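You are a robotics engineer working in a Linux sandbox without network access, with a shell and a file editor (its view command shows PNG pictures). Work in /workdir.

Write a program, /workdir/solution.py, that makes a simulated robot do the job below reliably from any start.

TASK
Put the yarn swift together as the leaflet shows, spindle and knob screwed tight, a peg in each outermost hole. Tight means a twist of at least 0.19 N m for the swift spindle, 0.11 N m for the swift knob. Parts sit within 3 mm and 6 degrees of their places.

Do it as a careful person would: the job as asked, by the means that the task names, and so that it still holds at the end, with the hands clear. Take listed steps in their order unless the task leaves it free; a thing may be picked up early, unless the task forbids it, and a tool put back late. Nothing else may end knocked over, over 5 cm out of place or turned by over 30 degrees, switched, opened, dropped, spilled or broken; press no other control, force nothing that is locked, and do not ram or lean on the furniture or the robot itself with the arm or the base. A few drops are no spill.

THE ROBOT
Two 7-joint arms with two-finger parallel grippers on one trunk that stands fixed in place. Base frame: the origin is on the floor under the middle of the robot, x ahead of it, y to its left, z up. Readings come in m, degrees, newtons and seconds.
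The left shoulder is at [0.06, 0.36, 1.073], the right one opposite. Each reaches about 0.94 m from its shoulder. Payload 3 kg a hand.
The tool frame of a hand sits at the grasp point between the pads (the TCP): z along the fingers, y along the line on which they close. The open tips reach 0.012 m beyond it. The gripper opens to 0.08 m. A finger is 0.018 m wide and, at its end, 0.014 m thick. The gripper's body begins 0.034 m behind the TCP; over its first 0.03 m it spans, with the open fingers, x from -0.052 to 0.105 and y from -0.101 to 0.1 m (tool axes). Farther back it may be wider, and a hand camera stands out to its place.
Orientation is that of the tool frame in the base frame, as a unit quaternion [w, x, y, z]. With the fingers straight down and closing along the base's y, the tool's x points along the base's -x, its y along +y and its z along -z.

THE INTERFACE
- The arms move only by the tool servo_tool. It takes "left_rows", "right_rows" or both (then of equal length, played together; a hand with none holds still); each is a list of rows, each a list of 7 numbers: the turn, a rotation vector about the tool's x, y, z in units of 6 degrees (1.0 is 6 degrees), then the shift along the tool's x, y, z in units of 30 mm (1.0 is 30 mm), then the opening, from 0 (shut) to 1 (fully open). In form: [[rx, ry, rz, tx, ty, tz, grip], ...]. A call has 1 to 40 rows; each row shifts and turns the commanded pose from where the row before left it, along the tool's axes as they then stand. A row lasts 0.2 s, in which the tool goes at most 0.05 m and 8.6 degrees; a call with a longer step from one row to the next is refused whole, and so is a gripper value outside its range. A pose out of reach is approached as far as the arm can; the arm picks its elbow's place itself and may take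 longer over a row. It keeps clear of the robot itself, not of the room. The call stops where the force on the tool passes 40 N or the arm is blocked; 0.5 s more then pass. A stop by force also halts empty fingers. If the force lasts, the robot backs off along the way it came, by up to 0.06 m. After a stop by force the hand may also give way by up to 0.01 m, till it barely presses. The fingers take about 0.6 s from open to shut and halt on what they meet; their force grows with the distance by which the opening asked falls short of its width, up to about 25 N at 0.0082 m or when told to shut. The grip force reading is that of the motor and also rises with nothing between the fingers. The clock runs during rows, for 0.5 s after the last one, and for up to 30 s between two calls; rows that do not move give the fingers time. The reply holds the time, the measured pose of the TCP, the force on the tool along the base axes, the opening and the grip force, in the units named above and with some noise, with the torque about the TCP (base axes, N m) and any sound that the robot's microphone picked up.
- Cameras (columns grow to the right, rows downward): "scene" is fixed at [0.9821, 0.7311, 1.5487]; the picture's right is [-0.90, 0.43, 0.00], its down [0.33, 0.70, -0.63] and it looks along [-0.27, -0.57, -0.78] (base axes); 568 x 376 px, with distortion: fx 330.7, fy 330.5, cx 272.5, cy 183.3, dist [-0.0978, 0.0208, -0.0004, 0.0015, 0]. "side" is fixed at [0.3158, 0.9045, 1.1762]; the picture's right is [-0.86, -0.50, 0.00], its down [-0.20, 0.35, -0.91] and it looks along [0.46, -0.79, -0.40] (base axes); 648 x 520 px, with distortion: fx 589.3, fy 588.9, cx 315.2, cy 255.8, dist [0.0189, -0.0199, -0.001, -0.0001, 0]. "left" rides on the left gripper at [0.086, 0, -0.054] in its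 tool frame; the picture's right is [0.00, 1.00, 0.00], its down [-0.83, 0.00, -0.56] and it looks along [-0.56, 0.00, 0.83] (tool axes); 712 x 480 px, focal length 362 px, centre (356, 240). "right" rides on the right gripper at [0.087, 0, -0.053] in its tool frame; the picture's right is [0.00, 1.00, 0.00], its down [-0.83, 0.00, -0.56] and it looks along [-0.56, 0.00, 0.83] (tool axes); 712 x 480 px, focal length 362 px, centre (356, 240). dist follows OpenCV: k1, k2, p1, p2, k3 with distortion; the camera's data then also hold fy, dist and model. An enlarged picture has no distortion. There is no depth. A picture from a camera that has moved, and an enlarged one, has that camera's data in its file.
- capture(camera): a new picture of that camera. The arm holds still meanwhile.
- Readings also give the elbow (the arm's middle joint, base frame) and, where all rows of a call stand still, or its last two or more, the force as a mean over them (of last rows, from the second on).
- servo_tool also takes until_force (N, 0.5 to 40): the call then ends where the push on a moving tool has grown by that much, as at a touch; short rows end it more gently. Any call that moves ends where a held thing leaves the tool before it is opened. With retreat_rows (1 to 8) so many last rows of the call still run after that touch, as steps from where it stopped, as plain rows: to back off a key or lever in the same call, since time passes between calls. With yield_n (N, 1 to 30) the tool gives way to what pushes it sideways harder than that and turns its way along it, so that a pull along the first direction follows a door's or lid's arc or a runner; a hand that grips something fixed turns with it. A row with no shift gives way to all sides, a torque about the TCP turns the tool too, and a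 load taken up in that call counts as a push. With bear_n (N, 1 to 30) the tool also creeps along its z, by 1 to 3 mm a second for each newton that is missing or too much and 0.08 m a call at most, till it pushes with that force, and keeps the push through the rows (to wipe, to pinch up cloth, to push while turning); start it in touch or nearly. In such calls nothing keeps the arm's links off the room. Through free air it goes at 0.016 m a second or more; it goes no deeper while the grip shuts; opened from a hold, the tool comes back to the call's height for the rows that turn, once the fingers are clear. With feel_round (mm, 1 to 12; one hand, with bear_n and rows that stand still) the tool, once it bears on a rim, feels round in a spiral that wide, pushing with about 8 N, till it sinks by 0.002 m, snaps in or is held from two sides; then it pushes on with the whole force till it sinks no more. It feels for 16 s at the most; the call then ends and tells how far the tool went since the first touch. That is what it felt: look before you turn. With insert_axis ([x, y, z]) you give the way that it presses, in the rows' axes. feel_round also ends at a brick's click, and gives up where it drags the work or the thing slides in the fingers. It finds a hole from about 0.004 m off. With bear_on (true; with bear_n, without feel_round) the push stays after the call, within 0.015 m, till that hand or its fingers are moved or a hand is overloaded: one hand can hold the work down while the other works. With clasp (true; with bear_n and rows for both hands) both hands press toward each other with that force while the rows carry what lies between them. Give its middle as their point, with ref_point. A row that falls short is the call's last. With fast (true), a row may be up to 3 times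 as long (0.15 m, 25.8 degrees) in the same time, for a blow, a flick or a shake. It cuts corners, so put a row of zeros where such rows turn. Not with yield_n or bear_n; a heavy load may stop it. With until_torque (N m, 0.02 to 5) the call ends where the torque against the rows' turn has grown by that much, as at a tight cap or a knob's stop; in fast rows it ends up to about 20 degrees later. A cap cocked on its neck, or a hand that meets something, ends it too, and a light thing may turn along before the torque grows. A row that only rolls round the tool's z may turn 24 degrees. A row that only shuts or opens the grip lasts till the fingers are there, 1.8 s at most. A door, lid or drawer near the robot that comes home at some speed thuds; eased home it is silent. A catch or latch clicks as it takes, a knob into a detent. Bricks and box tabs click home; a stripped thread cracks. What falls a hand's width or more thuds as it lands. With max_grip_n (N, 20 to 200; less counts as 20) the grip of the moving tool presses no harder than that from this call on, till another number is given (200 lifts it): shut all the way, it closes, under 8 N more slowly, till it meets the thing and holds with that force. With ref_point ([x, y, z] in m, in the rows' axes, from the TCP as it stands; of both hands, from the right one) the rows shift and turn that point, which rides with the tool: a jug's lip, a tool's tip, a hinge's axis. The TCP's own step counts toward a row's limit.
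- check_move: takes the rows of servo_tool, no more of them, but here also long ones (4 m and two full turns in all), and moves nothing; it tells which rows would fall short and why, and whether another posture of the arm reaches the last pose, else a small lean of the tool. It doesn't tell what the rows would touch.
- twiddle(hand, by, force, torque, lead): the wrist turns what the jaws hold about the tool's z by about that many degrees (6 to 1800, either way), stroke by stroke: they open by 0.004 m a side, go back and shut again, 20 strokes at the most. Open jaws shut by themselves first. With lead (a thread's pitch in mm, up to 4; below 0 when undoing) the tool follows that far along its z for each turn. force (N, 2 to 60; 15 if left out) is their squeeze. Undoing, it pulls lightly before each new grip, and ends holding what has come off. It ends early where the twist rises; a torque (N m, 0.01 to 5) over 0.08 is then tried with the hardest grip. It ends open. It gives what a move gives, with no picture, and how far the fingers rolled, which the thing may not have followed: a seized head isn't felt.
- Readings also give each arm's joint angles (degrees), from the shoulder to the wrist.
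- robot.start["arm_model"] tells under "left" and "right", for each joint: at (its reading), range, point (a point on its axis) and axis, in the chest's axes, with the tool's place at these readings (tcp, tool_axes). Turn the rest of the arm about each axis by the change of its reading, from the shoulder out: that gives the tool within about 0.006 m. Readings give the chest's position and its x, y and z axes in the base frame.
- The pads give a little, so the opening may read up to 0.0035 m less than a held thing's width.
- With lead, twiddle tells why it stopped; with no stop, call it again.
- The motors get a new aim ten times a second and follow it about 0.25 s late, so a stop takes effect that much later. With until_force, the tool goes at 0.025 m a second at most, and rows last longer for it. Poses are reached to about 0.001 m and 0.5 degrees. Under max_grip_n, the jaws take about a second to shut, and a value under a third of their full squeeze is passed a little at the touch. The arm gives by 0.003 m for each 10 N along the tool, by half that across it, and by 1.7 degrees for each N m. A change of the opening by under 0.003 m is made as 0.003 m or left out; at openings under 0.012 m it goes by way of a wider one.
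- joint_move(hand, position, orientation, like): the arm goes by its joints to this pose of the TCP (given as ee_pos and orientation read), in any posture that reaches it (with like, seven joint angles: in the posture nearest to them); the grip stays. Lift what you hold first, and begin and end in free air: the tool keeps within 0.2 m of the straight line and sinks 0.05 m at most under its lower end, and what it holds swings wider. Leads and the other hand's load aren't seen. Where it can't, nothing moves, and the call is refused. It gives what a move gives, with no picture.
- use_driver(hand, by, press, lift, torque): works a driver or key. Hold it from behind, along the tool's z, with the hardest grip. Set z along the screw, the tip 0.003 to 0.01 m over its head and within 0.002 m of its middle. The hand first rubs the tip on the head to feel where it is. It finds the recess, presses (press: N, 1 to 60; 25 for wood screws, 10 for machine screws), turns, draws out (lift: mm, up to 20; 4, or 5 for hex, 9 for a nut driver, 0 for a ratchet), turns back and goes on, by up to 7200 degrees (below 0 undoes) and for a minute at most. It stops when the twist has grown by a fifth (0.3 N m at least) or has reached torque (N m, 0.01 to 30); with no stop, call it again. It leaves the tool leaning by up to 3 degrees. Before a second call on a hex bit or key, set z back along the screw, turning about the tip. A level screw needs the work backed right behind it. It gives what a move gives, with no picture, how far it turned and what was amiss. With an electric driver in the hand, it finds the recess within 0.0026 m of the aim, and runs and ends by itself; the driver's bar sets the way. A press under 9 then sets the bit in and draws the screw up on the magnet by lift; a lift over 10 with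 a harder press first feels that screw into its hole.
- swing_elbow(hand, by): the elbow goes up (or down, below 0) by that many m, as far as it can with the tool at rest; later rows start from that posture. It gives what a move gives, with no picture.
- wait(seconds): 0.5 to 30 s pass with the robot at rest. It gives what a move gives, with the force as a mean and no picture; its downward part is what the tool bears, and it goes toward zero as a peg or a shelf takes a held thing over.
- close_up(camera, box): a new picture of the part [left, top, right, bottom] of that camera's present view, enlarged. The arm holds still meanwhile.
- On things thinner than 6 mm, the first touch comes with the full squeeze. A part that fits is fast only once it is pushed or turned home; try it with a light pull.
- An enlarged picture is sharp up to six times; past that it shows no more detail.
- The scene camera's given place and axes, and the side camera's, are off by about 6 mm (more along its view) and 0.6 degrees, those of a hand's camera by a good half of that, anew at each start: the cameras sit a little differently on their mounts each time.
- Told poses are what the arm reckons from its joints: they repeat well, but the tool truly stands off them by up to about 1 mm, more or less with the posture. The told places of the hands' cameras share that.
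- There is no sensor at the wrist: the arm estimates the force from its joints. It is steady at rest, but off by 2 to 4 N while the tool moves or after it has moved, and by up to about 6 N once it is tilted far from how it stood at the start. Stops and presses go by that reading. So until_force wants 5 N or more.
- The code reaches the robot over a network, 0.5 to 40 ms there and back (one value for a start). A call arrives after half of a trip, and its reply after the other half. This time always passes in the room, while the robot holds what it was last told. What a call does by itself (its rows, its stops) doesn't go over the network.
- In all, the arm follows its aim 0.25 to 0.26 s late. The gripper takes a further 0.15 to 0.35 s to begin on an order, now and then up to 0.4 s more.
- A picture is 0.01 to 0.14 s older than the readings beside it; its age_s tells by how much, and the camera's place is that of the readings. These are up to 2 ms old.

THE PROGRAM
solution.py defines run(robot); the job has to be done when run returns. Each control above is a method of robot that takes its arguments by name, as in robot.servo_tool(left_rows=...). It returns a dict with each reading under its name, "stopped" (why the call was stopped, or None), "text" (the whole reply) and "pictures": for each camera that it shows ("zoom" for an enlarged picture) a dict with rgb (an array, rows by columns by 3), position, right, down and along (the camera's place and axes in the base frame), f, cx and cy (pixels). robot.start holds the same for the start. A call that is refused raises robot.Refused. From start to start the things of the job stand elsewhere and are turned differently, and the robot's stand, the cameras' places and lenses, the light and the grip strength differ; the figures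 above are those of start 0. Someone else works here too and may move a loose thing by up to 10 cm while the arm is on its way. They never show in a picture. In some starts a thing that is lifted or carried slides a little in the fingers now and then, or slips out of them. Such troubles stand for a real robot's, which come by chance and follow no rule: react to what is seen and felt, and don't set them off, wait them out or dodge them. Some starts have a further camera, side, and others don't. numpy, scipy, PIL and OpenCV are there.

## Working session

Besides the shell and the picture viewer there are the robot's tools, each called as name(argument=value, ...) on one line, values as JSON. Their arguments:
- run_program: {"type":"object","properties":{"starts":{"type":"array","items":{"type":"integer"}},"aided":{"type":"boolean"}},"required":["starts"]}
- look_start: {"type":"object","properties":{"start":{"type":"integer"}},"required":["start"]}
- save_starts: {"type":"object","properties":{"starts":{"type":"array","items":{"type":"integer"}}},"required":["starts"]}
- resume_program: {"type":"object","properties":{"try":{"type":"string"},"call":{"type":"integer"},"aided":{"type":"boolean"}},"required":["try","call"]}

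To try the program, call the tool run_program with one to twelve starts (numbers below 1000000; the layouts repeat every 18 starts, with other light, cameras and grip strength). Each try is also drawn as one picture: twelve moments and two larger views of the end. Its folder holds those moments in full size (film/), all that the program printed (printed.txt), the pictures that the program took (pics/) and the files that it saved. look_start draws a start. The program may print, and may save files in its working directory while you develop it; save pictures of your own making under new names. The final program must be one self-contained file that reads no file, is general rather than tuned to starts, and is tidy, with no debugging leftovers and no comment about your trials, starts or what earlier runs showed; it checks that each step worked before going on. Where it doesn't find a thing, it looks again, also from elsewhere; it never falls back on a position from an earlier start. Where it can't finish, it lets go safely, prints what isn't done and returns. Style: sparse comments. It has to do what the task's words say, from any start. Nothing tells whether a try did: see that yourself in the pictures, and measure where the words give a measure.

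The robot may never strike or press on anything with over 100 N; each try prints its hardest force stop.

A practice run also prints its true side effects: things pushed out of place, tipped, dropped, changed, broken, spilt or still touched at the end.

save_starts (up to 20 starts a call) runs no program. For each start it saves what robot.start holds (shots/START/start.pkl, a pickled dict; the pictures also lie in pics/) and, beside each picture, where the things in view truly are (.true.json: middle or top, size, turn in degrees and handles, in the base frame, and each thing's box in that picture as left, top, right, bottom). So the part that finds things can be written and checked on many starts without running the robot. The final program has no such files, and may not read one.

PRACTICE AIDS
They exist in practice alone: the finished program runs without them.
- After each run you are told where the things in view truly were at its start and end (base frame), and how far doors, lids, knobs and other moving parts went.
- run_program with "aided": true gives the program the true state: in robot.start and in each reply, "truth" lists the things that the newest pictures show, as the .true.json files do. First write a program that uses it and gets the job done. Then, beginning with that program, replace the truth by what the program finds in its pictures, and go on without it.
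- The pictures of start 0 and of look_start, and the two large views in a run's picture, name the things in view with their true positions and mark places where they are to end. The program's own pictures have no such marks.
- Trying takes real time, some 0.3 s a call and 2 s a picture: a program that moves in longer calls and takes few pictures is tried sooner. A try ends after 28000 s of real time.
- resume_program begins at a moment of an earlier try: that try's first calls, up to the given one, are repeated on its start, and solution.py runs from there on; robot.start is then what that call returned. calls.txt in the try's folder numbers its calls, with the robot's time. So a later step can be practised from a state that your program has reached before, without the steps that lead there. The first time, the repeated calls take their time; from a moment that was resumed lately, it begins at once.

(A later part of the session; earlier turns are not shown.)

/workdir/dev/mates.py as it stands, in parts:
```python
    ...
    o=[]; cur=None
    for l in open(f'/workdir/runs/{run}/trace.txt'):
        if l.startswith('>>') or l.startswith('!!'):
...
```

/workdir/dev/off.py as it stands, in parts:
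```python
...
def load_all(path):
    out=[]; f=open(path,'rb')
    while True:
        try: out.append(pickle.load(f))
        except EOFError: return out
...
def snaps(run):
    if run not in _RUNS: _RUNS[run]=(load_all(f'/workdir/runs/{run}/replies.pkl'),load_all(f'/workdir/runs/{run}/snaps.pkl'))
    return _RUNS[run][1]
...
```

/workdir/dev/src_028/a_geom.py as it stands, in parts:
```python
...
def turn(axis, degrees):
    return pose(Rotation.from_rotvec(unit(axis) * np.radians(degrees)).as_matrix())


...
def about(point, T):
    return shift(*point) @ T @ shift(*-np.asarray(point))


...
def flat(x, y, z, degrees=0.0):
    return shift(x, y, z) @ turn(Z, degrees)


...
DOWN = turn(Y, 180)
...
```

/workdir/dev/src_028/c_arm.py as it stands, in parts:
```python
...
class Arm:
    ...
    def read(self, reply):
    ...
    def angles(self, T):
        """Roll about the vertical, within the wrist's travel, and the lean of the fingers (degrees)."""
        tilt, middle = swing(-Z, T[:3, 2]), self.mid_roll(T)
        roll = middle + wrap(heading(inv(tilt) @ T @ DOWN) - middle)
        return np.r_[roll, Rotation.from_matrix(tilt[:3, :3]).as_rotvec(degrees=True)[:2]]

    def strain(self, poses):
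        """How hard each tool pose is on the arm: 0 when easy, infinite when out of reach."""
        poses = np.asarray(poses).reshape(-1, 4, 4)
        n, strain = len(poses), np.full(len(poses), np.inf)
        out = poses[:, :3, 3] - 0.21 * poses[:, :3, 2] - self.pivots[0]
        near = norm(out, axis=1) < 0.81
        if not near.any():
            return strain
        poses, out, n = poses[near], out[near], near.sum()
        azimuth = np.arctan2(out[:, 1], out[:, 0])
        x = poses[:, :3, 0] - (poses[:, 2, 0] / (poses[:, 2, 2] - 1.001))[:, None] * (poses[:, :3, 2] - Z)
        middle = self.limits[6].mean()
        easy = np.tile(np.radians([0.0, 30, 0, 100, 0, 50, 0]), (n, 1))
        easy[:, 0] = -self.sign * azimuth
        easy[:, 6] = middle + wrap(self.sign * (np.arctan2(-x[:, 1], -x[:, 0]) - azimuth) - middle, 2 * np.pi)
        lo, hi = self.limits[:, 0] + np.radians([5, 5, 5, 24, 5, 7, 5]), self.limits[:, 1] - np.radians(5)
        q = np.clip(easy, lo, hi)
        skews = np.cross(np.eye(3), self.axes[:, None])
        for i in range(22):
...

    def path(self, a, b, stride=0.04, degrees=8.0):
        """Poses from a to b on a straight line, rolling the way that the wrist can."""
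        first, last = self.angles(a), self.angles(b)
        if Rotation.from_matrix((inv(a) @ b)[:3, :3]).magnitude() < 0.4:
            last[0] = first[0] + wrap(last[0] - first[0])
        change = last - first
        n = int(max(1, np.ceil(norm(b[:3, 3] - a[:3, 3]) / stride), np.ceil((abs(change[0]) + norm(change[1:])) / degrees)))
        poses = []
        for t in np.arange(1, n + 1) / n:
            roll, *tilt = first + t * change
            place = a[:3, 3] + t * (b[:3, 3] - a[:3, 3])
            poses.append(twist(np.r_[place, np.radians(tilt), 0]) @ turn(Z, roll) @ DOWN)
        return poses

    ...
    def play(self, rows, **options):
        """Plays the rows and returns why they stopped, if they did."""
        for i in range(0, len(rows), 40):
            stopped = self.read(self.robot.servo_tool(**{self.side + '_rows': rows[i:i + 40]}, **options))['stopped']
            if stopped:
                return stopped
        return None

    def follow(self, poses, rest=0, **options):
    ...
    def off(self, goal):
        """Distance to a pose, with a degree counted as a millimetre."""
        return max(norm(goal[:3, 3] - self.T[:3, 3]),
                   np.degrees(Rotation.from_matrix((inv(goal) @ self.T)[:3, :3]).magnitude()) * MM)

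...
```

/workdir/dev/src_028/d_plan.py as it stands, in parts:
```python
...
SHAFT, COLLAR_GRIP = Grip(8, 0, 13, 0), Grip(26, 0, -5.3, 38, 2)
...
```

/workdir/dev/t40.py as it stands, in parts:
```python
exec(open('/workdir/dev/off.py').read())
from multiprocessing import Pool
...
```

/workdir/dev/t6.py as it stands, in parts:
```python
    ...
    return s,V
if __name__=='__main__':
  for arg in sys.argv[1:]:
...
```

```bash
cd /workdir; cat > dev/t41.py <<'E'
exec(open('/workdir/dev/off.py').read())
import re
rows=[]
for run in sys.argv[1:]:
    ctx=''
    for l in open(f'/workdir/runs/{run}/trace.txt'):
        if l.startswith('>>'): ctx=' '.join(re.sub(r'\[.*?\]','',l).split()[1:3])[:28]
        m=re.match(r'   (\d+) \w+ ([LR])\d+ p\[(.*?)\].* q\[(.*?)\]',l)
        if m: rows.append((run,int(m[1]),m[2],ctx,eval(m[3]),eval(m[4]),'out of reach' in l))
    
Q=np.array([r[5] for r in rows])
for j in range(7): print(j+1,np.percentile(Q[:,j],[0,0.1,1,10,50,90,99,99.9,100]))
last=None
for r in rows:
    q=r[5]
    if r[6] or q[5]<18 or abs(q[4])>85 or q[1]>85 or q[6]<-203 or q[6]>113:
        if (r[0],r[3])!=last: print(*r)
        last=(r[0],r[3])
E
python3 dev/t41.py $(cd runs; ls -d 027* 028* 029* 030*)
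```

```text
1 [-146. -143. -136.  -47.   21.   41.  151.  164.  164.]
2 [-96. -93. -82. -29.  51.  61.  76.  98.  99.]
3 [-141. -135. -101.  -35.   -7.   69.  141.  148.  163.]
4 [ 27.     40.824  51.     65.     82.    111.    146.    146.    147.   ]
5 [-123.    -112.176  -84.     -40.      13.      45.      82.     110.     113.   ]
6 [-19.    -17.176   9.     34.     51.     66.     86.    102.    105.   ]
7 [-210. -209. -195. -146.   22.   76.   90.  115.  119.]
027_start0 19 R fetch foot (683.3, -79.6, 801.4) (19, 42, 1, 104, -83, 12, -81) False
027_start0 350 R lay_down right<knob (603.2, 16.9, 786.7) (46, 41, -13, 114, -24, 2, 47) False
027_start11 19 R fetch foot (684.3, -75.7, 801.1) (23, 42, -2, 104, -79, 10, -83) False
027_start11 682 L mate left<peg (649.8, 297.7, 894.3) (36, 20, -30, 131, -24, 12, 61) False
027_start12 25 L fetch foot (832.3, 108.4, 747.3) (6, 88, 21, 27, 14, 63, -93) False
027_start12 28 L lay_down left<foot (644.3, -33.4, 789.4) (65, 52, -32, 107, -6, 2, 55) False
027_start16 43 L mate left<foot (682.4, 219.0, 794.7) (-6, 39, 14, 113, -74, 11, -106) False
027_start2 37 R fetch foot (684.3, -76.5, 804.0) (24, 42, -4, 105, -78, 10, -83) False
027_start7 275 L fetch ring (552.4, 253.6, 801.1) (32, 23, -16, 138, 18, 16, 0) False
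028_start11 19 R fetch foot (684.1, -76.3, 802.4) (23, 42, -3, 104, -80, 10, -81) False
028_start11 76 L fetch spindle (602.8, -123.1, 812.7) (34, 46, 4, 98, -65, 12, -128) False
028_start11 236 L tighten spindle (756.8, 182.1, 799.1) (29, 48, -18, 96, 87, 33, 71) False
028_start11 710 L fetch peg (720.2, 2.0, 799.7) (63, 60, -37, 94, 21, 14, 36) False
028_start19 36 R fetch foot (685.3, -76.9, 802.1) (24, 42, -3, 104, -79, 10, -82) False
028_start19 205 L tighten spindle (759.6, 170.2, 799.9) (31, 49, -20, 95, 87, 34, 72) False
028_start19 663 L shove 12.27 (772.0, 231.1, 801.1) (161, -60, -141, 80, -42, 55, 119) False
028_start19 668 L shove 2.579 (773.8, 231.5, 854.2) (159, -56, -137, 80, -41, 60, 116) False
028_start21 36 R fetch foot (682.4, -78.2, 801.2) (24, 42, -4, 105, -80, 10, -81) False
028_start21 39 R let_go (682.1, -78.2, 800.9) (24, 42, -4, 105, -80, 10, -82) False
028_start22 19 R fetch foot (683.7, -77.0, 802.0) (24, 42, -3, 104, -80, 10, -81) False
028_start27 19 R fetch foot (684.2, -77.0, 802.4) (21, 42, 0, 104, -81, 12, -82) False
028_start27 274 L fetch ring (563.4, 319.2, 745.5) (18, 32, -10, 133, 19, 16, 51) False
028_start27 301 L fetch lower (677.3, 429.2, 775.0) (-31, 41, 21, 116, -39, 17, -157) False
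028_start7 230 L fetch ring (552.7, 253.1, 799.6) (9, 22, 2, 139, -7, 14, -162) False
028_start7 342 R fetch knob (690.5, 15.1, 776.8) (33, 50, -3, 94, -36, 17, 64) False
028_start7 347 R lay_down right<knob (603.9, 17.7, 788.2) (42, 40, -10, 111, -42, 12, 76) False
029_start23 36 R fetch foot (681.9, -78.9, 799.8) (27, 42, -7, 105, -77, 8, -83) False
029_start23 198 L tighten spindle (755.4, 165.5, 777.6) (31, 52, -22, 92, 86, 42, 66) False
029_start24 19 R fetch foot (685.2, -77.0, 801.2) (24, 42, -4, 104, -80, 9, -81) False
029_start24 199 L tighten spindle (756.4, 172.7, 770.2) (25, 51, -14, 93, 86, 33, 67) False
029_start24 235 L fetch ring (551.7, 329.8, 800.4) (22, 22, -15, 140, 20, 16, -192) False
029_start24 536 L shove (812.3, 154.6, 833.6) (163, -92, -91, 53, -91, 88, 21) True
029_start24 639 L shove 5.554 (813.0, 153.4, 839.4) (164, -94, -88, 53, -94, 90, 19) True
029_start24 648 L shove 4.938 (812.7, 153.9, 855.5) (163, -88, -95, 54, -86, 87, 20) False
029_start28 79 R fetch spindle (577.7, -166.9, 799.6) (7, 28, 12, 130, -17, 16, 10) False
029_start31 19 R fetch foot (685.1, -77.2, 800.3) (22, 42, -2, 104, -81, 10, -81) False
029_start31 253 L fetch ring (623.8, 233.2, 754.8) (-9, 38, 20, 122, 41, 16, -108) False
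029_start31 337 L fetch knob (680.7, 7.0, 802.5) (33, 44, -4, 101, -36, 16, -117) False
029_start31 345 L lay_down left<knob (602.7, -32.1, 787.1) (45, 42, -11, 109, -39, 12, -105) False
029_start31 667 L shove 11.67 (811.8, 156.0, 800.3) (164, -92, -97, 53, -88, 83, 10) False
029_start32 19 R fetch foot (683.8, -76.7, 803.3) (28, 42, -8, 105, -75, 8, -84) False
029_start33 26 L fetch foot (684.4, -25.4, 746.7) (30, 55, 0, 90, -73, 17, -83) False
029_start33 28 L mate left<foot (683.0, 272.1, 791.9) (4, 40, -3, 106, -123, 0, -54) False
029_start35 230 L tighten spindle (755.0, 171.5, 824.8) (32, 45, -21, 97, 86, 36, 71) False
030_start36 19 R fetch foot (686.0, -76.0, 803.1) (21, 42, -1, 104, -82, 11, -81) False
030_start37 66 R fetch foot (684.5, -78.8, 799.5) (12, 43, 10, 104, -88, 17, -80) False
030_start37 853 R mate right<peg (618.6, 220.4, 872.8) (-110, -58, 141, 82, 110, 52, -109) False
030_start37 921 R lay_down right<peg (806.4, -32.8, 786.1) (-141, -81, 132, 49, 88, 70, 79) False
030_start37 946 R fetch peg (805.8, -52.8, 802.1) (-140, -76, 132, 54, 87, 71, 76) False
030_start37 954 R mate right<peg (684.2, 18.6, 893.0) (-85, -79, 114, 102, 70, 11, 15) False
030_start37 974 R let_go (684.3, 19.5, 910.3) (-85, -78, 113, 103, 70, 11, 14) False
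030_start39 36 R fetch foot (684.8, -78.8, 802.1) (24, 42, -5, 105, -78, 9, -83) False
030_start39 276 L tighten spindle (764.8, 170.4, 855.4) (-19, 48, 36, 102, 13, 16, -208) False
030_start39 412 L let_go (754.1, 164.2, 821.9) (-46, 86, 70, 96, -71, 35, -208) False
030_start39 414 L survey (732.5, 175.9, 891.5) (-54, 99, 89, 102, -88, 58, -208) True
030_start39 416 L let_go (729.8, 176.9, 893.1) (-54, 98, 89, 103, -88, 58, -209) False
030_start39 418 L survey (724.1, 179.3, 951.0) (-54, 99, 96, 105, -89, 66, -209) True
030_start39 428 L park (703.5, 183.9, 960.3) (-57, 98, 98, 110, -92, 70, -209) True
030_start40 19 R fetch foot (683.5, -76.3, 803.2) (21, 42, 0, 104, -82, 11, -80) False
030_start40 380 R fetch knob (670.4, -16.3, 808.2) (-131, -44, 163, 105, 44, 11, -209) True
030_start40 388 R let_go (672.4, -10.8, 775.1) (-131, -50, 163, 102, 43, 10, -209) False
030_start40 411 R fetch knob (671.5, -13.7, 777.6) (-115, -57, 139, 97, 86, 39, -87) False
030_start40 416 R lay_down right<knob (604.2, 16.0, 787.4) (-107, -51, 140, 107, 88, 33, -87) False
030_start41 48 R fetch foot (685.9, -76.8, 801.2) (13, 43, 9, 104, -88, 16, -79) False
030_start41 51 R let_go (685.7, -77.2, 800.0) (13, 43, 9, 103, -88, 16, -79) False
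030_start44 443 L fetch knob (698.7, 100.3, 803.4) (46, 45, -27, 108, -45, 7, 89) False
030_start44 451 L lay_down left<knob (650.4, 65.3, 788.2) (57, 46, -33, 112, -45, 6, 96) False
030_start44 736 R mate right<peg (641.4, 256.0, 892.1) (-113, -64, 140, 68, 105, 53, -101) False
030_start44 791 L fetch peg (624.1, 26.6, 800.9) (4, 42, 28, 113, 41, 12, 86) False
030_start44 799 L mate left<peg (792.1, 362.1, 893.6) (-44, 54, 46, 112, -11, -16, -38) False
030_start46 131 R hand_over right (636.2, 71.9, 862.0) (-118, -48, 141, 98, 101, 63, -123) False
030_start46 831 R mate right<peg (677.2, 101.3, 893.8) (-86, -81, 113, 93, 68, 13, 15) False
030_start49 19 R fetch foot (685.3, -77.6, 802.1) (22, 42, -1, 104, -81, 11, -81) False
030_start49 60 L mate left<foot (686.4, 217.7, 794.0) (14, 40, -8, 106, -108, 0, -63) False
030_start49 117 R hand_over right (636.5, 72.2, 862.6) (-116, -48, 140, 96, 90, 57, -114) False
030_start49 497 L fetch knob (699.9, 54.1, 801.0) (31, 44, -8, 103, -28, 12, 54) False
030_start49 505 L lay_down left<knob (604.7, 18.0, 788.4) (48, 40, -18, 116, -31, 6, 66) False
030_start49 780 R fetch peg (876.1, -161.7, 824.4) (-136, -81, 119, 59, 86, 52, -48) False
030_start49 814 R lay_down right<peg (617.6, 29.0, 784.8) (-118, -53, 147, 90, 34, 50, -209) False
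030_start49 830 L mate left<peg (770.3, 332.8, 895.1) (-46, 53, 44, 113, -39, -14, -16) False
```

```bash
cd /workdir; cat > dev/t42.py <<'E'
import re,sys
for run in sys.argv[1:]:
    ctx=''; prev={}; hist={'L':[],'R':[]}
    for l in open(f'/workdir/runs/{run}/trace.txt'):
        if l.startswith('>>'): ctx=' '.join(re.sub(r'\[.*?\]','',l).split()[1:3])[:20]
        m=re.match(r'   (\d+) \w+ ([LR])(\d+) p\[(.*?)\].* q\[(.*?)\]',l)
        if m:
            q=eval(m[5]); p=[round(v) for v in eval(m[4])]; bad=abs(q[0])>90 or abs(q[2])>100
            cur=f'{m[1]}{m[2]}{m[3]} {ctx} {p} {q}'
            if bad!=prev.get(m[2],False): print(run,'FLIP' if bad else 'back',hist[m[2]][-1],' -> ',cur)
            prev[m[2]]=bad; hist[m[2]].append(cur)
E
python3 dev/t42.py $(cd runs; ls -d 028* 029* 030*) | cut -c1-250 | head -70
```

```text
028_start11 FLIP 316R1 survey [648, -191, 1020] (-44, 31, 69, 107, -32, 65, -53)  ->  318R14 fetch lower [470, -440, 1030] (-134, 34, 126, 144, -31, 61, 13)
028_start11 back 591R1 mate right<peg [606, 232, 912] (-108, -59, 139, 66, 43, 55, -25)  ->  594R20 shove [470, -440, 1028] (-58, -28, 45, 145, 23, 57, -29)
028_start11 FLIP 633R1 mate right<peg [606, 236, 910] (20, 63, 48, 64, -47, 58, 14)  ->  636R20 shove [471, -440, 1030] (-124, 42, 118, 143, -40, 67, 20)
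028_start11 FLIP 647L1 shove [780, 243, 856] (43, 59, -49, 78, 46, 63, 60)  ->  649L13 fetch peg [470, 438, 1030] (117, 30, -130, 145, 27, 59, -32)
028_start11 back 636R20 shove [471, -440, 1030] (-124, 42, 118, 143, -40, 67, 20)  ->  650R15 fetch peg [875, -161, 848] (-9, 68, 39, 62, -60, 42, 42)
028_start11 FLIP 658R29 mate right<peg [755, 22, 964] (-8, 55, 53, 79, -59, 49, 35)  ->  659R16 survey [470, -440, 1028] (-122, 45, 117, 143, -43, 68, 23)
028_start11 back 666L1 survey [730, 460, 1020] (123, -45, -114, 89, -42, 74, -75)  ->  668L14 survey [471, 440, 1029] (42, -31, -51, 145, -28, 59, 11)
028_start11 back 659R16 survey [470, -440, 1028] (-122, 45, 117, 143, -43, 68, 23)  ->  669R13 survey [589, -30, 1061] (-24, 27, 65, 101, -26, 69, 48)
028_start11 FLIP 675R1 survey [731, -190, 1020] (-33, 49, 67, 84, -46, 77, -52)  ->  677R14 shove 45 [470, -440, 1029] (-128, 38, 121, 144, -36, 64, 17)
028_start11 FLIP 694L1 survey [550, 369, 1060] (66, -22, -63, 130, -22, 62, 16)  ->  696L14 survey [690, 501, 1020] (111, -43, -108, 98, -44, 72, -77)
028_start11 back 698L1 survey [690, 501, 1020] (111, -43, -108, 98, -44, 72, -77)  ->  700L14 survey [470, 440, 1030] (44, -32, -53, 145, -29, 60, 12)
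028_start19 FLIP 567R1 mate right<peg [611, 204, 911] (24, 67, 48, 51, -44, 76, 2)  ->  570R19 shove [471, -440, 1031] (-124, 43, 118, 143, -41, 67, 21)
028_start19 FLIP 511L13 fetch peg [471, 440, 1029] (48, -34, -56, 144, -32, 62, 14)  ->  571L15 shove [780, 230, 857] (154, -63, -126, 77, -53, 66, -68)
028_start19 back 581L1 shove [707, 183, 855] (150, -56, -124, 95, -53, 60, 32)  ->  583L12 fetch peg [471, 440, 1030] (58, -45, -63, 143, -42, 68, 22)
028_start19 back 570R19 shove [471, -440, 1031] (-124, 43, 118, 143, -41, 67, 21)  ->  584R14 fetch peg [816, -161, 849] (-8, 70, 46, 55, -46, 71, 30)
028_start19 FLIP 610R1 mate right<peg [610, 204, 909] (20, 68, 54, 53, -50, 76, 4)  ->  613R19 shove [470, -440, 1027] (-120, 48, 115, 143, -45, 70, 24)
028_start19 FLIP 583L12 fetch peg [471, 440, 1030] (58, -45, -63, 143, -42, 68, 22)  ->  614L15 shove [779, 230, 854] (150, -70, -116, 76, -63, 71, -66)
028_start19 back 624L1 shove [710, 184, 855] (149, -58, -121, 94, -56, 62, 33)  ->  626L12 fetch peg [470, 440, 1029] (60, -48, -64, 143, -45, 70, 24)
028_start19 back 613R19 shove [470, -440, 1027] (-120, 48, 115, 143, -45, 70, 24)  ->  627R15 fetch peg [877, -164, 849] (-13, 72, 48, 61, -69, 46, 43)
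028_start19 FLIP 652R1 mate right<peg [612, 210, 908] (2, 67, 62, 82, -71, 43, 22)  ->  655R19 shove 12.27 [469, -440, 1029] (-117, 54, 114, 142, -50, 74, 28)
028_start19 FLIP 626L12 fetch peg [470, 440, 1029] (60, -48, -64, 143, -45, 70, 24)  ->  656L13 shove 12.27 [781, 231, 853] (159, -58, -135, 77, -43, 62, 105)
028_start19 back 678L1 shove 2.579 [772, 232, 855] (159, -56, -137, 80, -41, 60, 118)  ->  680L14 survey [550, 371, 1059] (79, -36, -72, 129, -37, 68, 26)
028_start19 FLIP 682L1 survey [550, 370, 1059] (79, -36, -72, 129, -37, 68, 26)  ->  684L14 survey [689, 501, 1019] (107, -56, -96, 96, -57, 81, -71)
028_start19 back 686L1 survey [689, 501, 1019] (107, -56, -96, 96, -57, 81, -71)  ->  688L14 survey [470, 439, 1030] (58, -45, -63, 143, -42, 68, 22)
028_start19 back 655R19 shove 12.27 [469, -440, 1029] (-117, 54, 114, 142, -50, 74, 28)  ->  689R14 survey [548, 10, 1060] (-25, 30, 73, 104, -30, 70, 57)
028_start19 FLIP 695R1 survey [690, -150, 1020] (-36, 51, 76, 92, -51, 78, -43)  ->  698R14 park [471, -441, 1028] (-122, 45, 117, 143, -43, 68, 22)
028_start21 FLIP 106R2 hand_over right [634, 25, 913] (-17, 44, 52, 110, 14, 23, 98)  ->  107R19 hand_over right [473, -442, 1027] (-128, 37, 121, 144, -36, 62, 16)
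028_start21 back 108R1 hand_over right [470, -440, 1029] (-129, 38, 122, 144, -36, 63, 17)  ->  503R12 fetch peg [694, -163, 848] (-22, 49, 47, 98, -43, 53, 42)
028_start21 FLIP 556R1 mate right<peg [588, 211, 908] (20, 65, 52, 58, -48, 74, 13)  ->  559R19 shove [469, -439, 1032] (-122, 46, 118, 143, -43, 69, 23)
028_start21 back 560R1 shove [470, -440, 1029] (-122, 46, 117, 143, -43, 68, 23)  ->  574R14 fetch peg [814, -163, 848] (-10, 70, 49, 56, -48, 71, 31)
028_start21 FLIP 599R1 mate right<peg [592, 220, 909] (23, 69, 55, 51, -52, 78, 15)  ->  602R20 shove [470, -441, 1027] (-118, 51, 114, 143, -48, 72, 26)
028_start21 back 602R20 shove [470, -441, 1027] (-118, 51, 114, 143, -48, 72, 26)  ->  617R15 fetch peg [873, -162, 847] (-14, 73, 51, 62, -72, 48, 44)
028_start21 FLIP 642R1 mate right<peg [594, 222, 910] (4, 67, 64, 82, -77, 48, 37)  ->  645R20 shove 6.289 [470, -440, 1030] (-114, 58, 113, 142, -53, 78, 30)
028_start21 back 645R20 shove 6.289 [470, -440, 1030] (-114, 58, 113, 142, -53, 78, 30)  ->  667R12 survey [612, -70, 1060] (-35, 40, 78, 100, -40, 75, 53)
028_start21 FLIP 673R1 survey [751, -230, 1020] (-37, 60, 78, 80, -58, 85, -52)  ->  676R14 park [470, -442, 1030] (-118, 51, 115, 142, -48, 72, 26)
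028_start22 FLIP 360R1 survey [650, -190, 1019] (-45, 36, 72, 106, -37, 67, -50)  ->  362R14 fetch knob [469, -440, 1029] (-132, 36, 124, 144, -33, 62, 15)
028_start22 back 446R4 lay_down right<knob [604, 18, 802] (-109, -47, 144, 106, 38, 29, -166)  ->  447R27 fetch knob [468, -440, 1027] (-80, -45, 63, 143, 43, 68, -45)
028_start22 FLIP 447R27 fetch knob [468, -440, 1027] (-80, -45, 63, 143, 43, 68, -45)  ->  589R13 fetch peg [694, -162, 848] (-114, -59, 119, 96, 59, 62, -14)
028_start22 back 644R1 mate right<peg [585, 190, 910] (-104, -61, 129, 66, 46, 72, -36)  ->  647R19 shove [468, -440, 1028] (-72, -37, 57, 144, 35, 63, -38)
028_start22 FLIP 647R19 shove [468, -440, 1028] (-72, -37, 57, 144, 35, 63, -38)  ->  661R14 fetch peg [814, -162, 847] (-141, -70, 132, 56, 48, 71, -2)
028_start22 back 686R1 mate right<peg [584, 193, 910] (-108, -57, 138, 66, 37, 69, -32)  ->  689R19 shove [467, -439, 1030] (-57, -28, 45, 146, 23, 58, -29)
028_start22 FLIP 750R1 mate right<peg [583, 194, 910] (4, 55, 51, 92, -56, 32, 15)  ->  753R19 survey [470, -440, 1029] (-124, 42, 118, 143, -40, 67, 21)
028_start27 FLIP 716R1 shove 7.748 [470, -440, 1029] (-57, -27, 44, 145, 22, 57, -28)  ->  750R14 survey [548, 11, 1059] (-82, -30, 108, 103, 30, 70, 17)
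028_start7 FLIP 610L13 fetch peg [470, 438, 1030] (50, -37, -57, 144, -35, 62, 17)  ->  640L14 shove 5.731 [797, 137, 854] (164, -78, -111, 59, -69, 79, 11)
028_start7 back 670L1 survey [690, 499, 1020] (109, -82, -77, 95, -81, 102, -64)  ->  672L14 survey [470, 440, 1030] (78, -82, -67, 139, -67, 99, 40)
029_start24 FLIP 529R1 mate right<peg [602, 214, 909] (24, 68, 49, 50, -44, 77, 6)  ->  532R19 shove [471, -440, 1028] (-124, 43, 118, 143, -41, 66, 21)
029_start24 FLIP 473L13 fetch peg [469, 441, 1028] (50, -36, -57, 144, -34, 62, 16)  ->  533L14 shove [813, 154, 855] (164, -85, -100, 54, -80, 85, 21)
029_start24 back 543L1 shove [771, 230, 855] (144, -80, -103, 79, -77, 80, 115)  ->  545L13 fetch peg [471, 442, 1028] (76, -80, -68, 140, -66, 96, 38)
029_start24 back 532R19 shove [471, -440, 1028] (-124, 43, 118, 143, -41, 66, 21)  ->  546R14 fetch peg [815, -162, 849] (-15, 63, 45, 73, -54, 53, 40)
029_start24 FLIP 589R1 mate right<peg [602, 218, 908] (12, 65, 57, 70, -57, 60, 17)  ->  592R20 shove [469, -439, 1030] (-119, 49, 115, 142, -46, 72, 25)
029_start24 FLIP 545L13 fetch peg [471, 442, 1028] (76, -80, -68, 140, -66, 96, 38)  ->  593L14 shove [812, 154, 853] (164, -85, -101, 54, -80, 85, 20)
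029_start24 back 603L1 shove [772, 228, 856] (145, -80, -103, 78, -77, 80, 114)  ->  605L13 fetch peg [469, 440, 1029] (76, -81, -67, 140, -67, 97, 39)
029_start24 back 592R20 shove [469, -439, 1030] (-119, 49, 115, 142, -46, 72, 25)  ->  606R16 fetch peg [878, -164, 851] (-13, 72, 49, 61, -70, 46, 43)
029_start24 FLIP 631R1 mate right<peg [604, 221, 910] (4, 67, 62, 80, -72, 46, 29)  ->  634R20 shove 5.554 [472, -442, 1026] (-115, 55, 113, 142, -51, 75, 28)
029_start24 FLIP 605L13 fetch peg [469, 440, 1029] (76, -81, -67, 140, -67, 97, 39)  ->  636L15 shove 5.554 [813, 153, 856] (164, -87, -97, 54, -84, 86, 19)
029_start24 back 666L1 survey [749, 421, 1020] (125, -79, -81, 82, -81, 101, -62)  ->  668L14 survey [470, 441, 1029] (77, -82, -67, 139, -67, 98, 40)
029_start24 back 635R1 shove 5.554 [470, -440, 1028] (-116, 55, 114, 142, -51, 76, 28)  ->  669R12 survey [609, -69, 1061] (-34, 36, 76, 101, -37, 73, 51)
029_start24 FLIP 675R1 survey [750, -230, 1020] (-36, 57, 75, 80, -55, 83, -53)  ->  678R14 park [469, -440, 1029] (-121, 48, 116, 143, -45, 70, 24)
029_start28 FLIP 645R1 survey [691, -150, 1022] (-33, 44, 68, 92, -42, 74, -48)  ->  648R14 park [470, -440, 1029] (-130, 37, 122, 144, -35, 62, 16)
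029_start31 FLIP 64R19 hand_over right [471, -440, 1029] (-65, -31, 52, 144, 28, 60, -33)  ->  234R14 survey [549, 10, 1060] (-78, -36, 102, 103, 37, 73, 13)
029_start31 back 240R1 survey [690, -150, 1020] (-117, -35, 124, 93, 31, 68, -89)  ->  242R14 fetch ring [471, -441, 1028] (-72, -36, 58, 144, 35, 62, -39)
029_start31 FLIP 242R14 fetch ring [471, -441, 1028] (-72, -36, 58, 144, 35, 62, -39)  ->  519R12 fetch peg [695, -162, 850] (-119, -52, 128, 97, 49, 56, -10)
029_start31 back 572R1 mate right<peg [611, 244, 910] (-110, -63, 138, 59, 44, 58, -16)  ->  575R20 shove [473, -440, 1030] (-59, -28, 47, 145, 23, 57, -29)
029_start31 FLIP 615R1 mate right<peg [611, 248, 909] (24, 66, 46, 57, -48, 60, 19)  ->  618R20 shove [472, -440, 1030] (-124, 42, 118, 143, -40, 66, 20)
029_start31 back 618R20 shove [472, -440, 1030] (-124, 42, 118, 143, -40, 66, 20)  ->  632R15 fetch peg [876, -164, 849] (-10, 69, 41, 62, -62, 43, 42)
029_start31 FLIP 658R1 mate right<peg [615, 257, 910] (16, 65, 52, 69, -66, 46, 35)  ->  661R21 shove 11.67 [472, -441, 1029] (-119, 49, 115, 142, -47, 71, 25)
029_start31 FLIP 631L13 fetch peg [470, 440, 1029] (48, -34, -56, 144, -32, 61, 14)  ->  662L14 shove 11.67 [812, 156, 855] (164, -82, -106, 55, -74, 81, 10)
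029_start31 back 716L1 survey [750, 420, 1021] (125, -79, -81, 81, -80, 100, -62)  ->  718L14 survey [469, 440, 1029] (77, -82, -67, 140, -67, 98, 39)
029_start31 back 661R21 shove 11.67 [472, -441, 1029] (-119, 49, 115, 142, -47, 71, 25)  ->  719R12 survey [612, -70, 1060] (-32, 32, 71, 101, -32, 71, 48)
029_start31 FLIP 725R1 survey [749, -230, 1020] (-36, 54, 71, 81, -51, 80, -54)  ->  728R14 park [470, -439, 1031] (-125, 42, 119, 143, -40, 67, 21)
```

```bash
cd /workdir; cat > dev/t43.py <<'E'
exec(open('/workdir/dev/off.py').read())
import inspect,re
src=open('/workdir/dev/src/c_arm.py').read()
a=src.index('    def strain'); b=src.index('    def path')
body=src[a:b].replace('def strain','def solve').replace('        return strain\n        poses','        return None\n        poses').replace("np.inf)\n        return strain\n\n","np.inf)\n        return strain[near],np.degrees(q)\n\n")
exec('class Arm(Arm):\n'+body)
class Rb: pass
def real_arms(run):
    r=Rb(); r.start=load_all(f'/workdir/runs/{run}/replies.pkl')[0]; return Arm(r,'left'),Arm(r,'right')
if __name__=='__main__':
    L,R=real_arms('030_start39'); p=np.array([0.765,0.171,0.773])
    for a in range(0,360,30):
        T=flat(*p,a)@COLLAR_GRIP.T
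        out=L.solve(np.array([about(p,turn(Z,-k))@T for k in (0,22,45)]))
        print(a,'roll %.0f'%L.angles(T)[0],out and (out[0].round(1),out[1].round().tolist()))
    for arm,poses in ((L,[(0.62,0.6,1.03,0),(0.66,0.52,1.0,0),(0.59,0.33,1.06,0),(0.73,0.46,1.02,-90),(0.65,0.46,1.02,-90)]),(R,[(0.64,-0.5,1.03,0),(0.66,-0.48,1.0,0),(0.59,-0.03,1.06,0),(0.73,-0.19,1.02,90)])):
        for P in poses:
            for tilt in (0,10,20): print(arm.side,P,tilt,arm.solve(flat(*P)@turn(Y,tilt)@DOWN)[1].round())
E
python3 dev/t43.py
```

```text
0 roll 0 None
30 roll 30 None
60 roll 60 (array([0.1]), [[-2.0, 71.0, 15.0, 54.0, 21.0, 74.0, 57.0]])
90 roll 90 (array([0., 0.]), [[-7.0, 58.0, 20.0, 82.0, 31.0, 43.0, 71.0], [-3.0, 66.0, 16.0, 64.0, 23.0, 65.0, 61.0]])
120 roll 120 (array([0., 0., 0.]), [[-13.0, 57.0, 31.0, 96.0, 32.0, 13.0, 90.0], [-8.0, 57.0, 23.0, 86.0, 33.0, 35.0, 75.0], [-5.0, 63.0, 18.0, 70.0, 26.0, 58.0, 64.0]])
150 roll -210 (array([5.4, inf, 0. ]), [[-4.0, 55.0, 19.0, 103.0, -4.0, -11.0, -204.0], [-29.0, 69.0, 44.0, 96.0, -44.0, 7.0, -204.0], [-9.0, 56.0, 25.0, 90.0, 35.0, 28.0, 78.0]])
180 roll -180 (array([0.2, 0.6, inf]), [[34.0, 55.0, -20.0, 103.0, -2.0, -11.0, -151.0], [6.0, 54.0, 10.0, 103.0, -0.0, -14.0, -193.0], [-21.0, 62.0, 34.0, 99.0, -30.0, -1.0, -204.0]])
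210 roll -150 (array([0. , 0. , 0.5]), [[43.0, 57.0, -31.0, 96.0, -32.0, 12.0, -91.0], [41.0, 57.0, -29.0, 102.0, -8.0, -7.0, -133.0], [15.0, 53.0, -0.0, 103.0, 0.0, -14.0, -180.0]])
240 roll -120 (array([0., 0., 0.]), [[37.0, 58.0, -20.0, 82.0, -31.0, 43.0, -71.0], [41.0, 56.0, -27.0, 93.0, -35.0, 21.0, -83.0], [44.0, 58.0, -33.0, 101.0, -15.0, -2.0, -117.0]])
270 roll -90 (array([0.1, 0. , 0. ]), [[32.0, 71.0, -15.0, 54.0, -21.0, 74.0, -57.0], [36.0, 61.0, -19.0, 76.0, -28.0, 51.0, -67.0], [39.0, 56.0, -25.0, 90.0, -35.0, 28.0, -78.0]])
300 roll -60 (array([1.6, 0. ]), [[29.0, 78.0, -15.0, 39.0, -17.0, 85.0, -54.0], [35.0, 63.0, -18.0, 70.0, -26.0, 58.0, -64.0]])
330 roll -30 None
left (0.62, 0.6, 1.03, 0) 0 [[-23.  13.  -0. 108.   0.  59. -23.]]
left (0.62, 0.6, 1.03, 0) 10 [[-21.  18.  -1.  99.  -4.  72. -21.]]
left (0.62, 0.6, 1.03, 0) 20 [[-19.  24.  -2.  89.  -6.  86. -20.]]
left (0.66, 0.52, 1.0, 0) 0 [[-15.  16.  -0. 108.   0.  56. -15.]]
left (0.66, 0.52, 1.0, 0) 10 [[-14.  22.  -1.  98.  -2.  70. -13.]]
left (0.66, 0.52, 1.0, 0) 20 [[-12.  29.  -2.  86.  -4.  84. -13.]]
left (0.59, 0.33, 1.06, 0) 0 [[  3.  -2.  -0. 123.  -0.  59.   3.]]
left (0.59, 0.33, 1.06, 0) 10 [[  3.   3.   0. 114.   1.  72.   3.]]
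left (0.59, 0.33, 1.06, 0) 20 [[  3.  10.   0. 105.   1.  85.   3.]]
left (0.73, 0.46, 1.02, -90) 0 [[ -9.  25.  -0.  91.   0.  64. -99.]]
left (0.73, 0.46, 1.02, -90) 10 [[ -3.  25.  -4.  93. -10.  62. -92.]]
left (0.73, 0.46, 1.02, -90) 20 [[  2.  25.  -7.  94. -19.  62. -85.]]
left (0.65, 0.46, 1.02, -90) 0 [[ -10.   11.   -0.  112.    0.   57. -100.]]
left (0.65, 0.46, 1.02, -90) 10 [[ -5.  11.  -2. 113. -12.  56. -91.]]
left (0.65, 0.46, 1.02, -90) 20 [[ -1.  11.  -4. 113. -23.  56. -82.]]
right (0.64, -0.5, 1.03, 0) 0 [[-14.  11.   0. 111.  -0.  58. -14.]]
right (0.64, -0.5, 1.03, 0) 10 [[-12.  16.  -1. 102.  -2.  72. -12.]]
right (0.64, -0.5, 1.03, 0) 20 [[-11.  23.  -1.  91.  -4.  86. -11.]]
right (0.66, -0.48, 1.0, 0) 0 [[-11.  15.   0. 110.  -0.  55. -11.]]
right (0.66, -0.48, 1.0, 0) 10 [[-10.  20.  -1. 100.  -2.  70. -10.]]
right (0.66, -0.48, 1.0, 0) 20 [[ -9.  27.  -1.  89.  -3.  84. -10.]]
right (0.59, -0.03, 1.06, 0) 0 [[ 32.  14.   0. 102.  -0.  64.  32.]]
right (0.59, -0.03, 1.06, 0) 10 [[29. 19.  1. 93.  5. 77. 29.]]
right (0.59, -0.03, 1.06, 0) 20 [[26. 26.  3. 83.  8. 89. 28.]]
right (0.73, -0.19, 1.02, 90) 0 [[ 14.  28.   0.  87.  -0.  65. -76.]]
right (0.73, -0.19, 1.02, 90) 10 [[ 19.  30.  -4.  84.  -8.  69. -71.]]
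right (0.73, -0.19, 1.02, 90) 20 [[ 25.  32.  -7.  80. -16.  75. -67.]]
```

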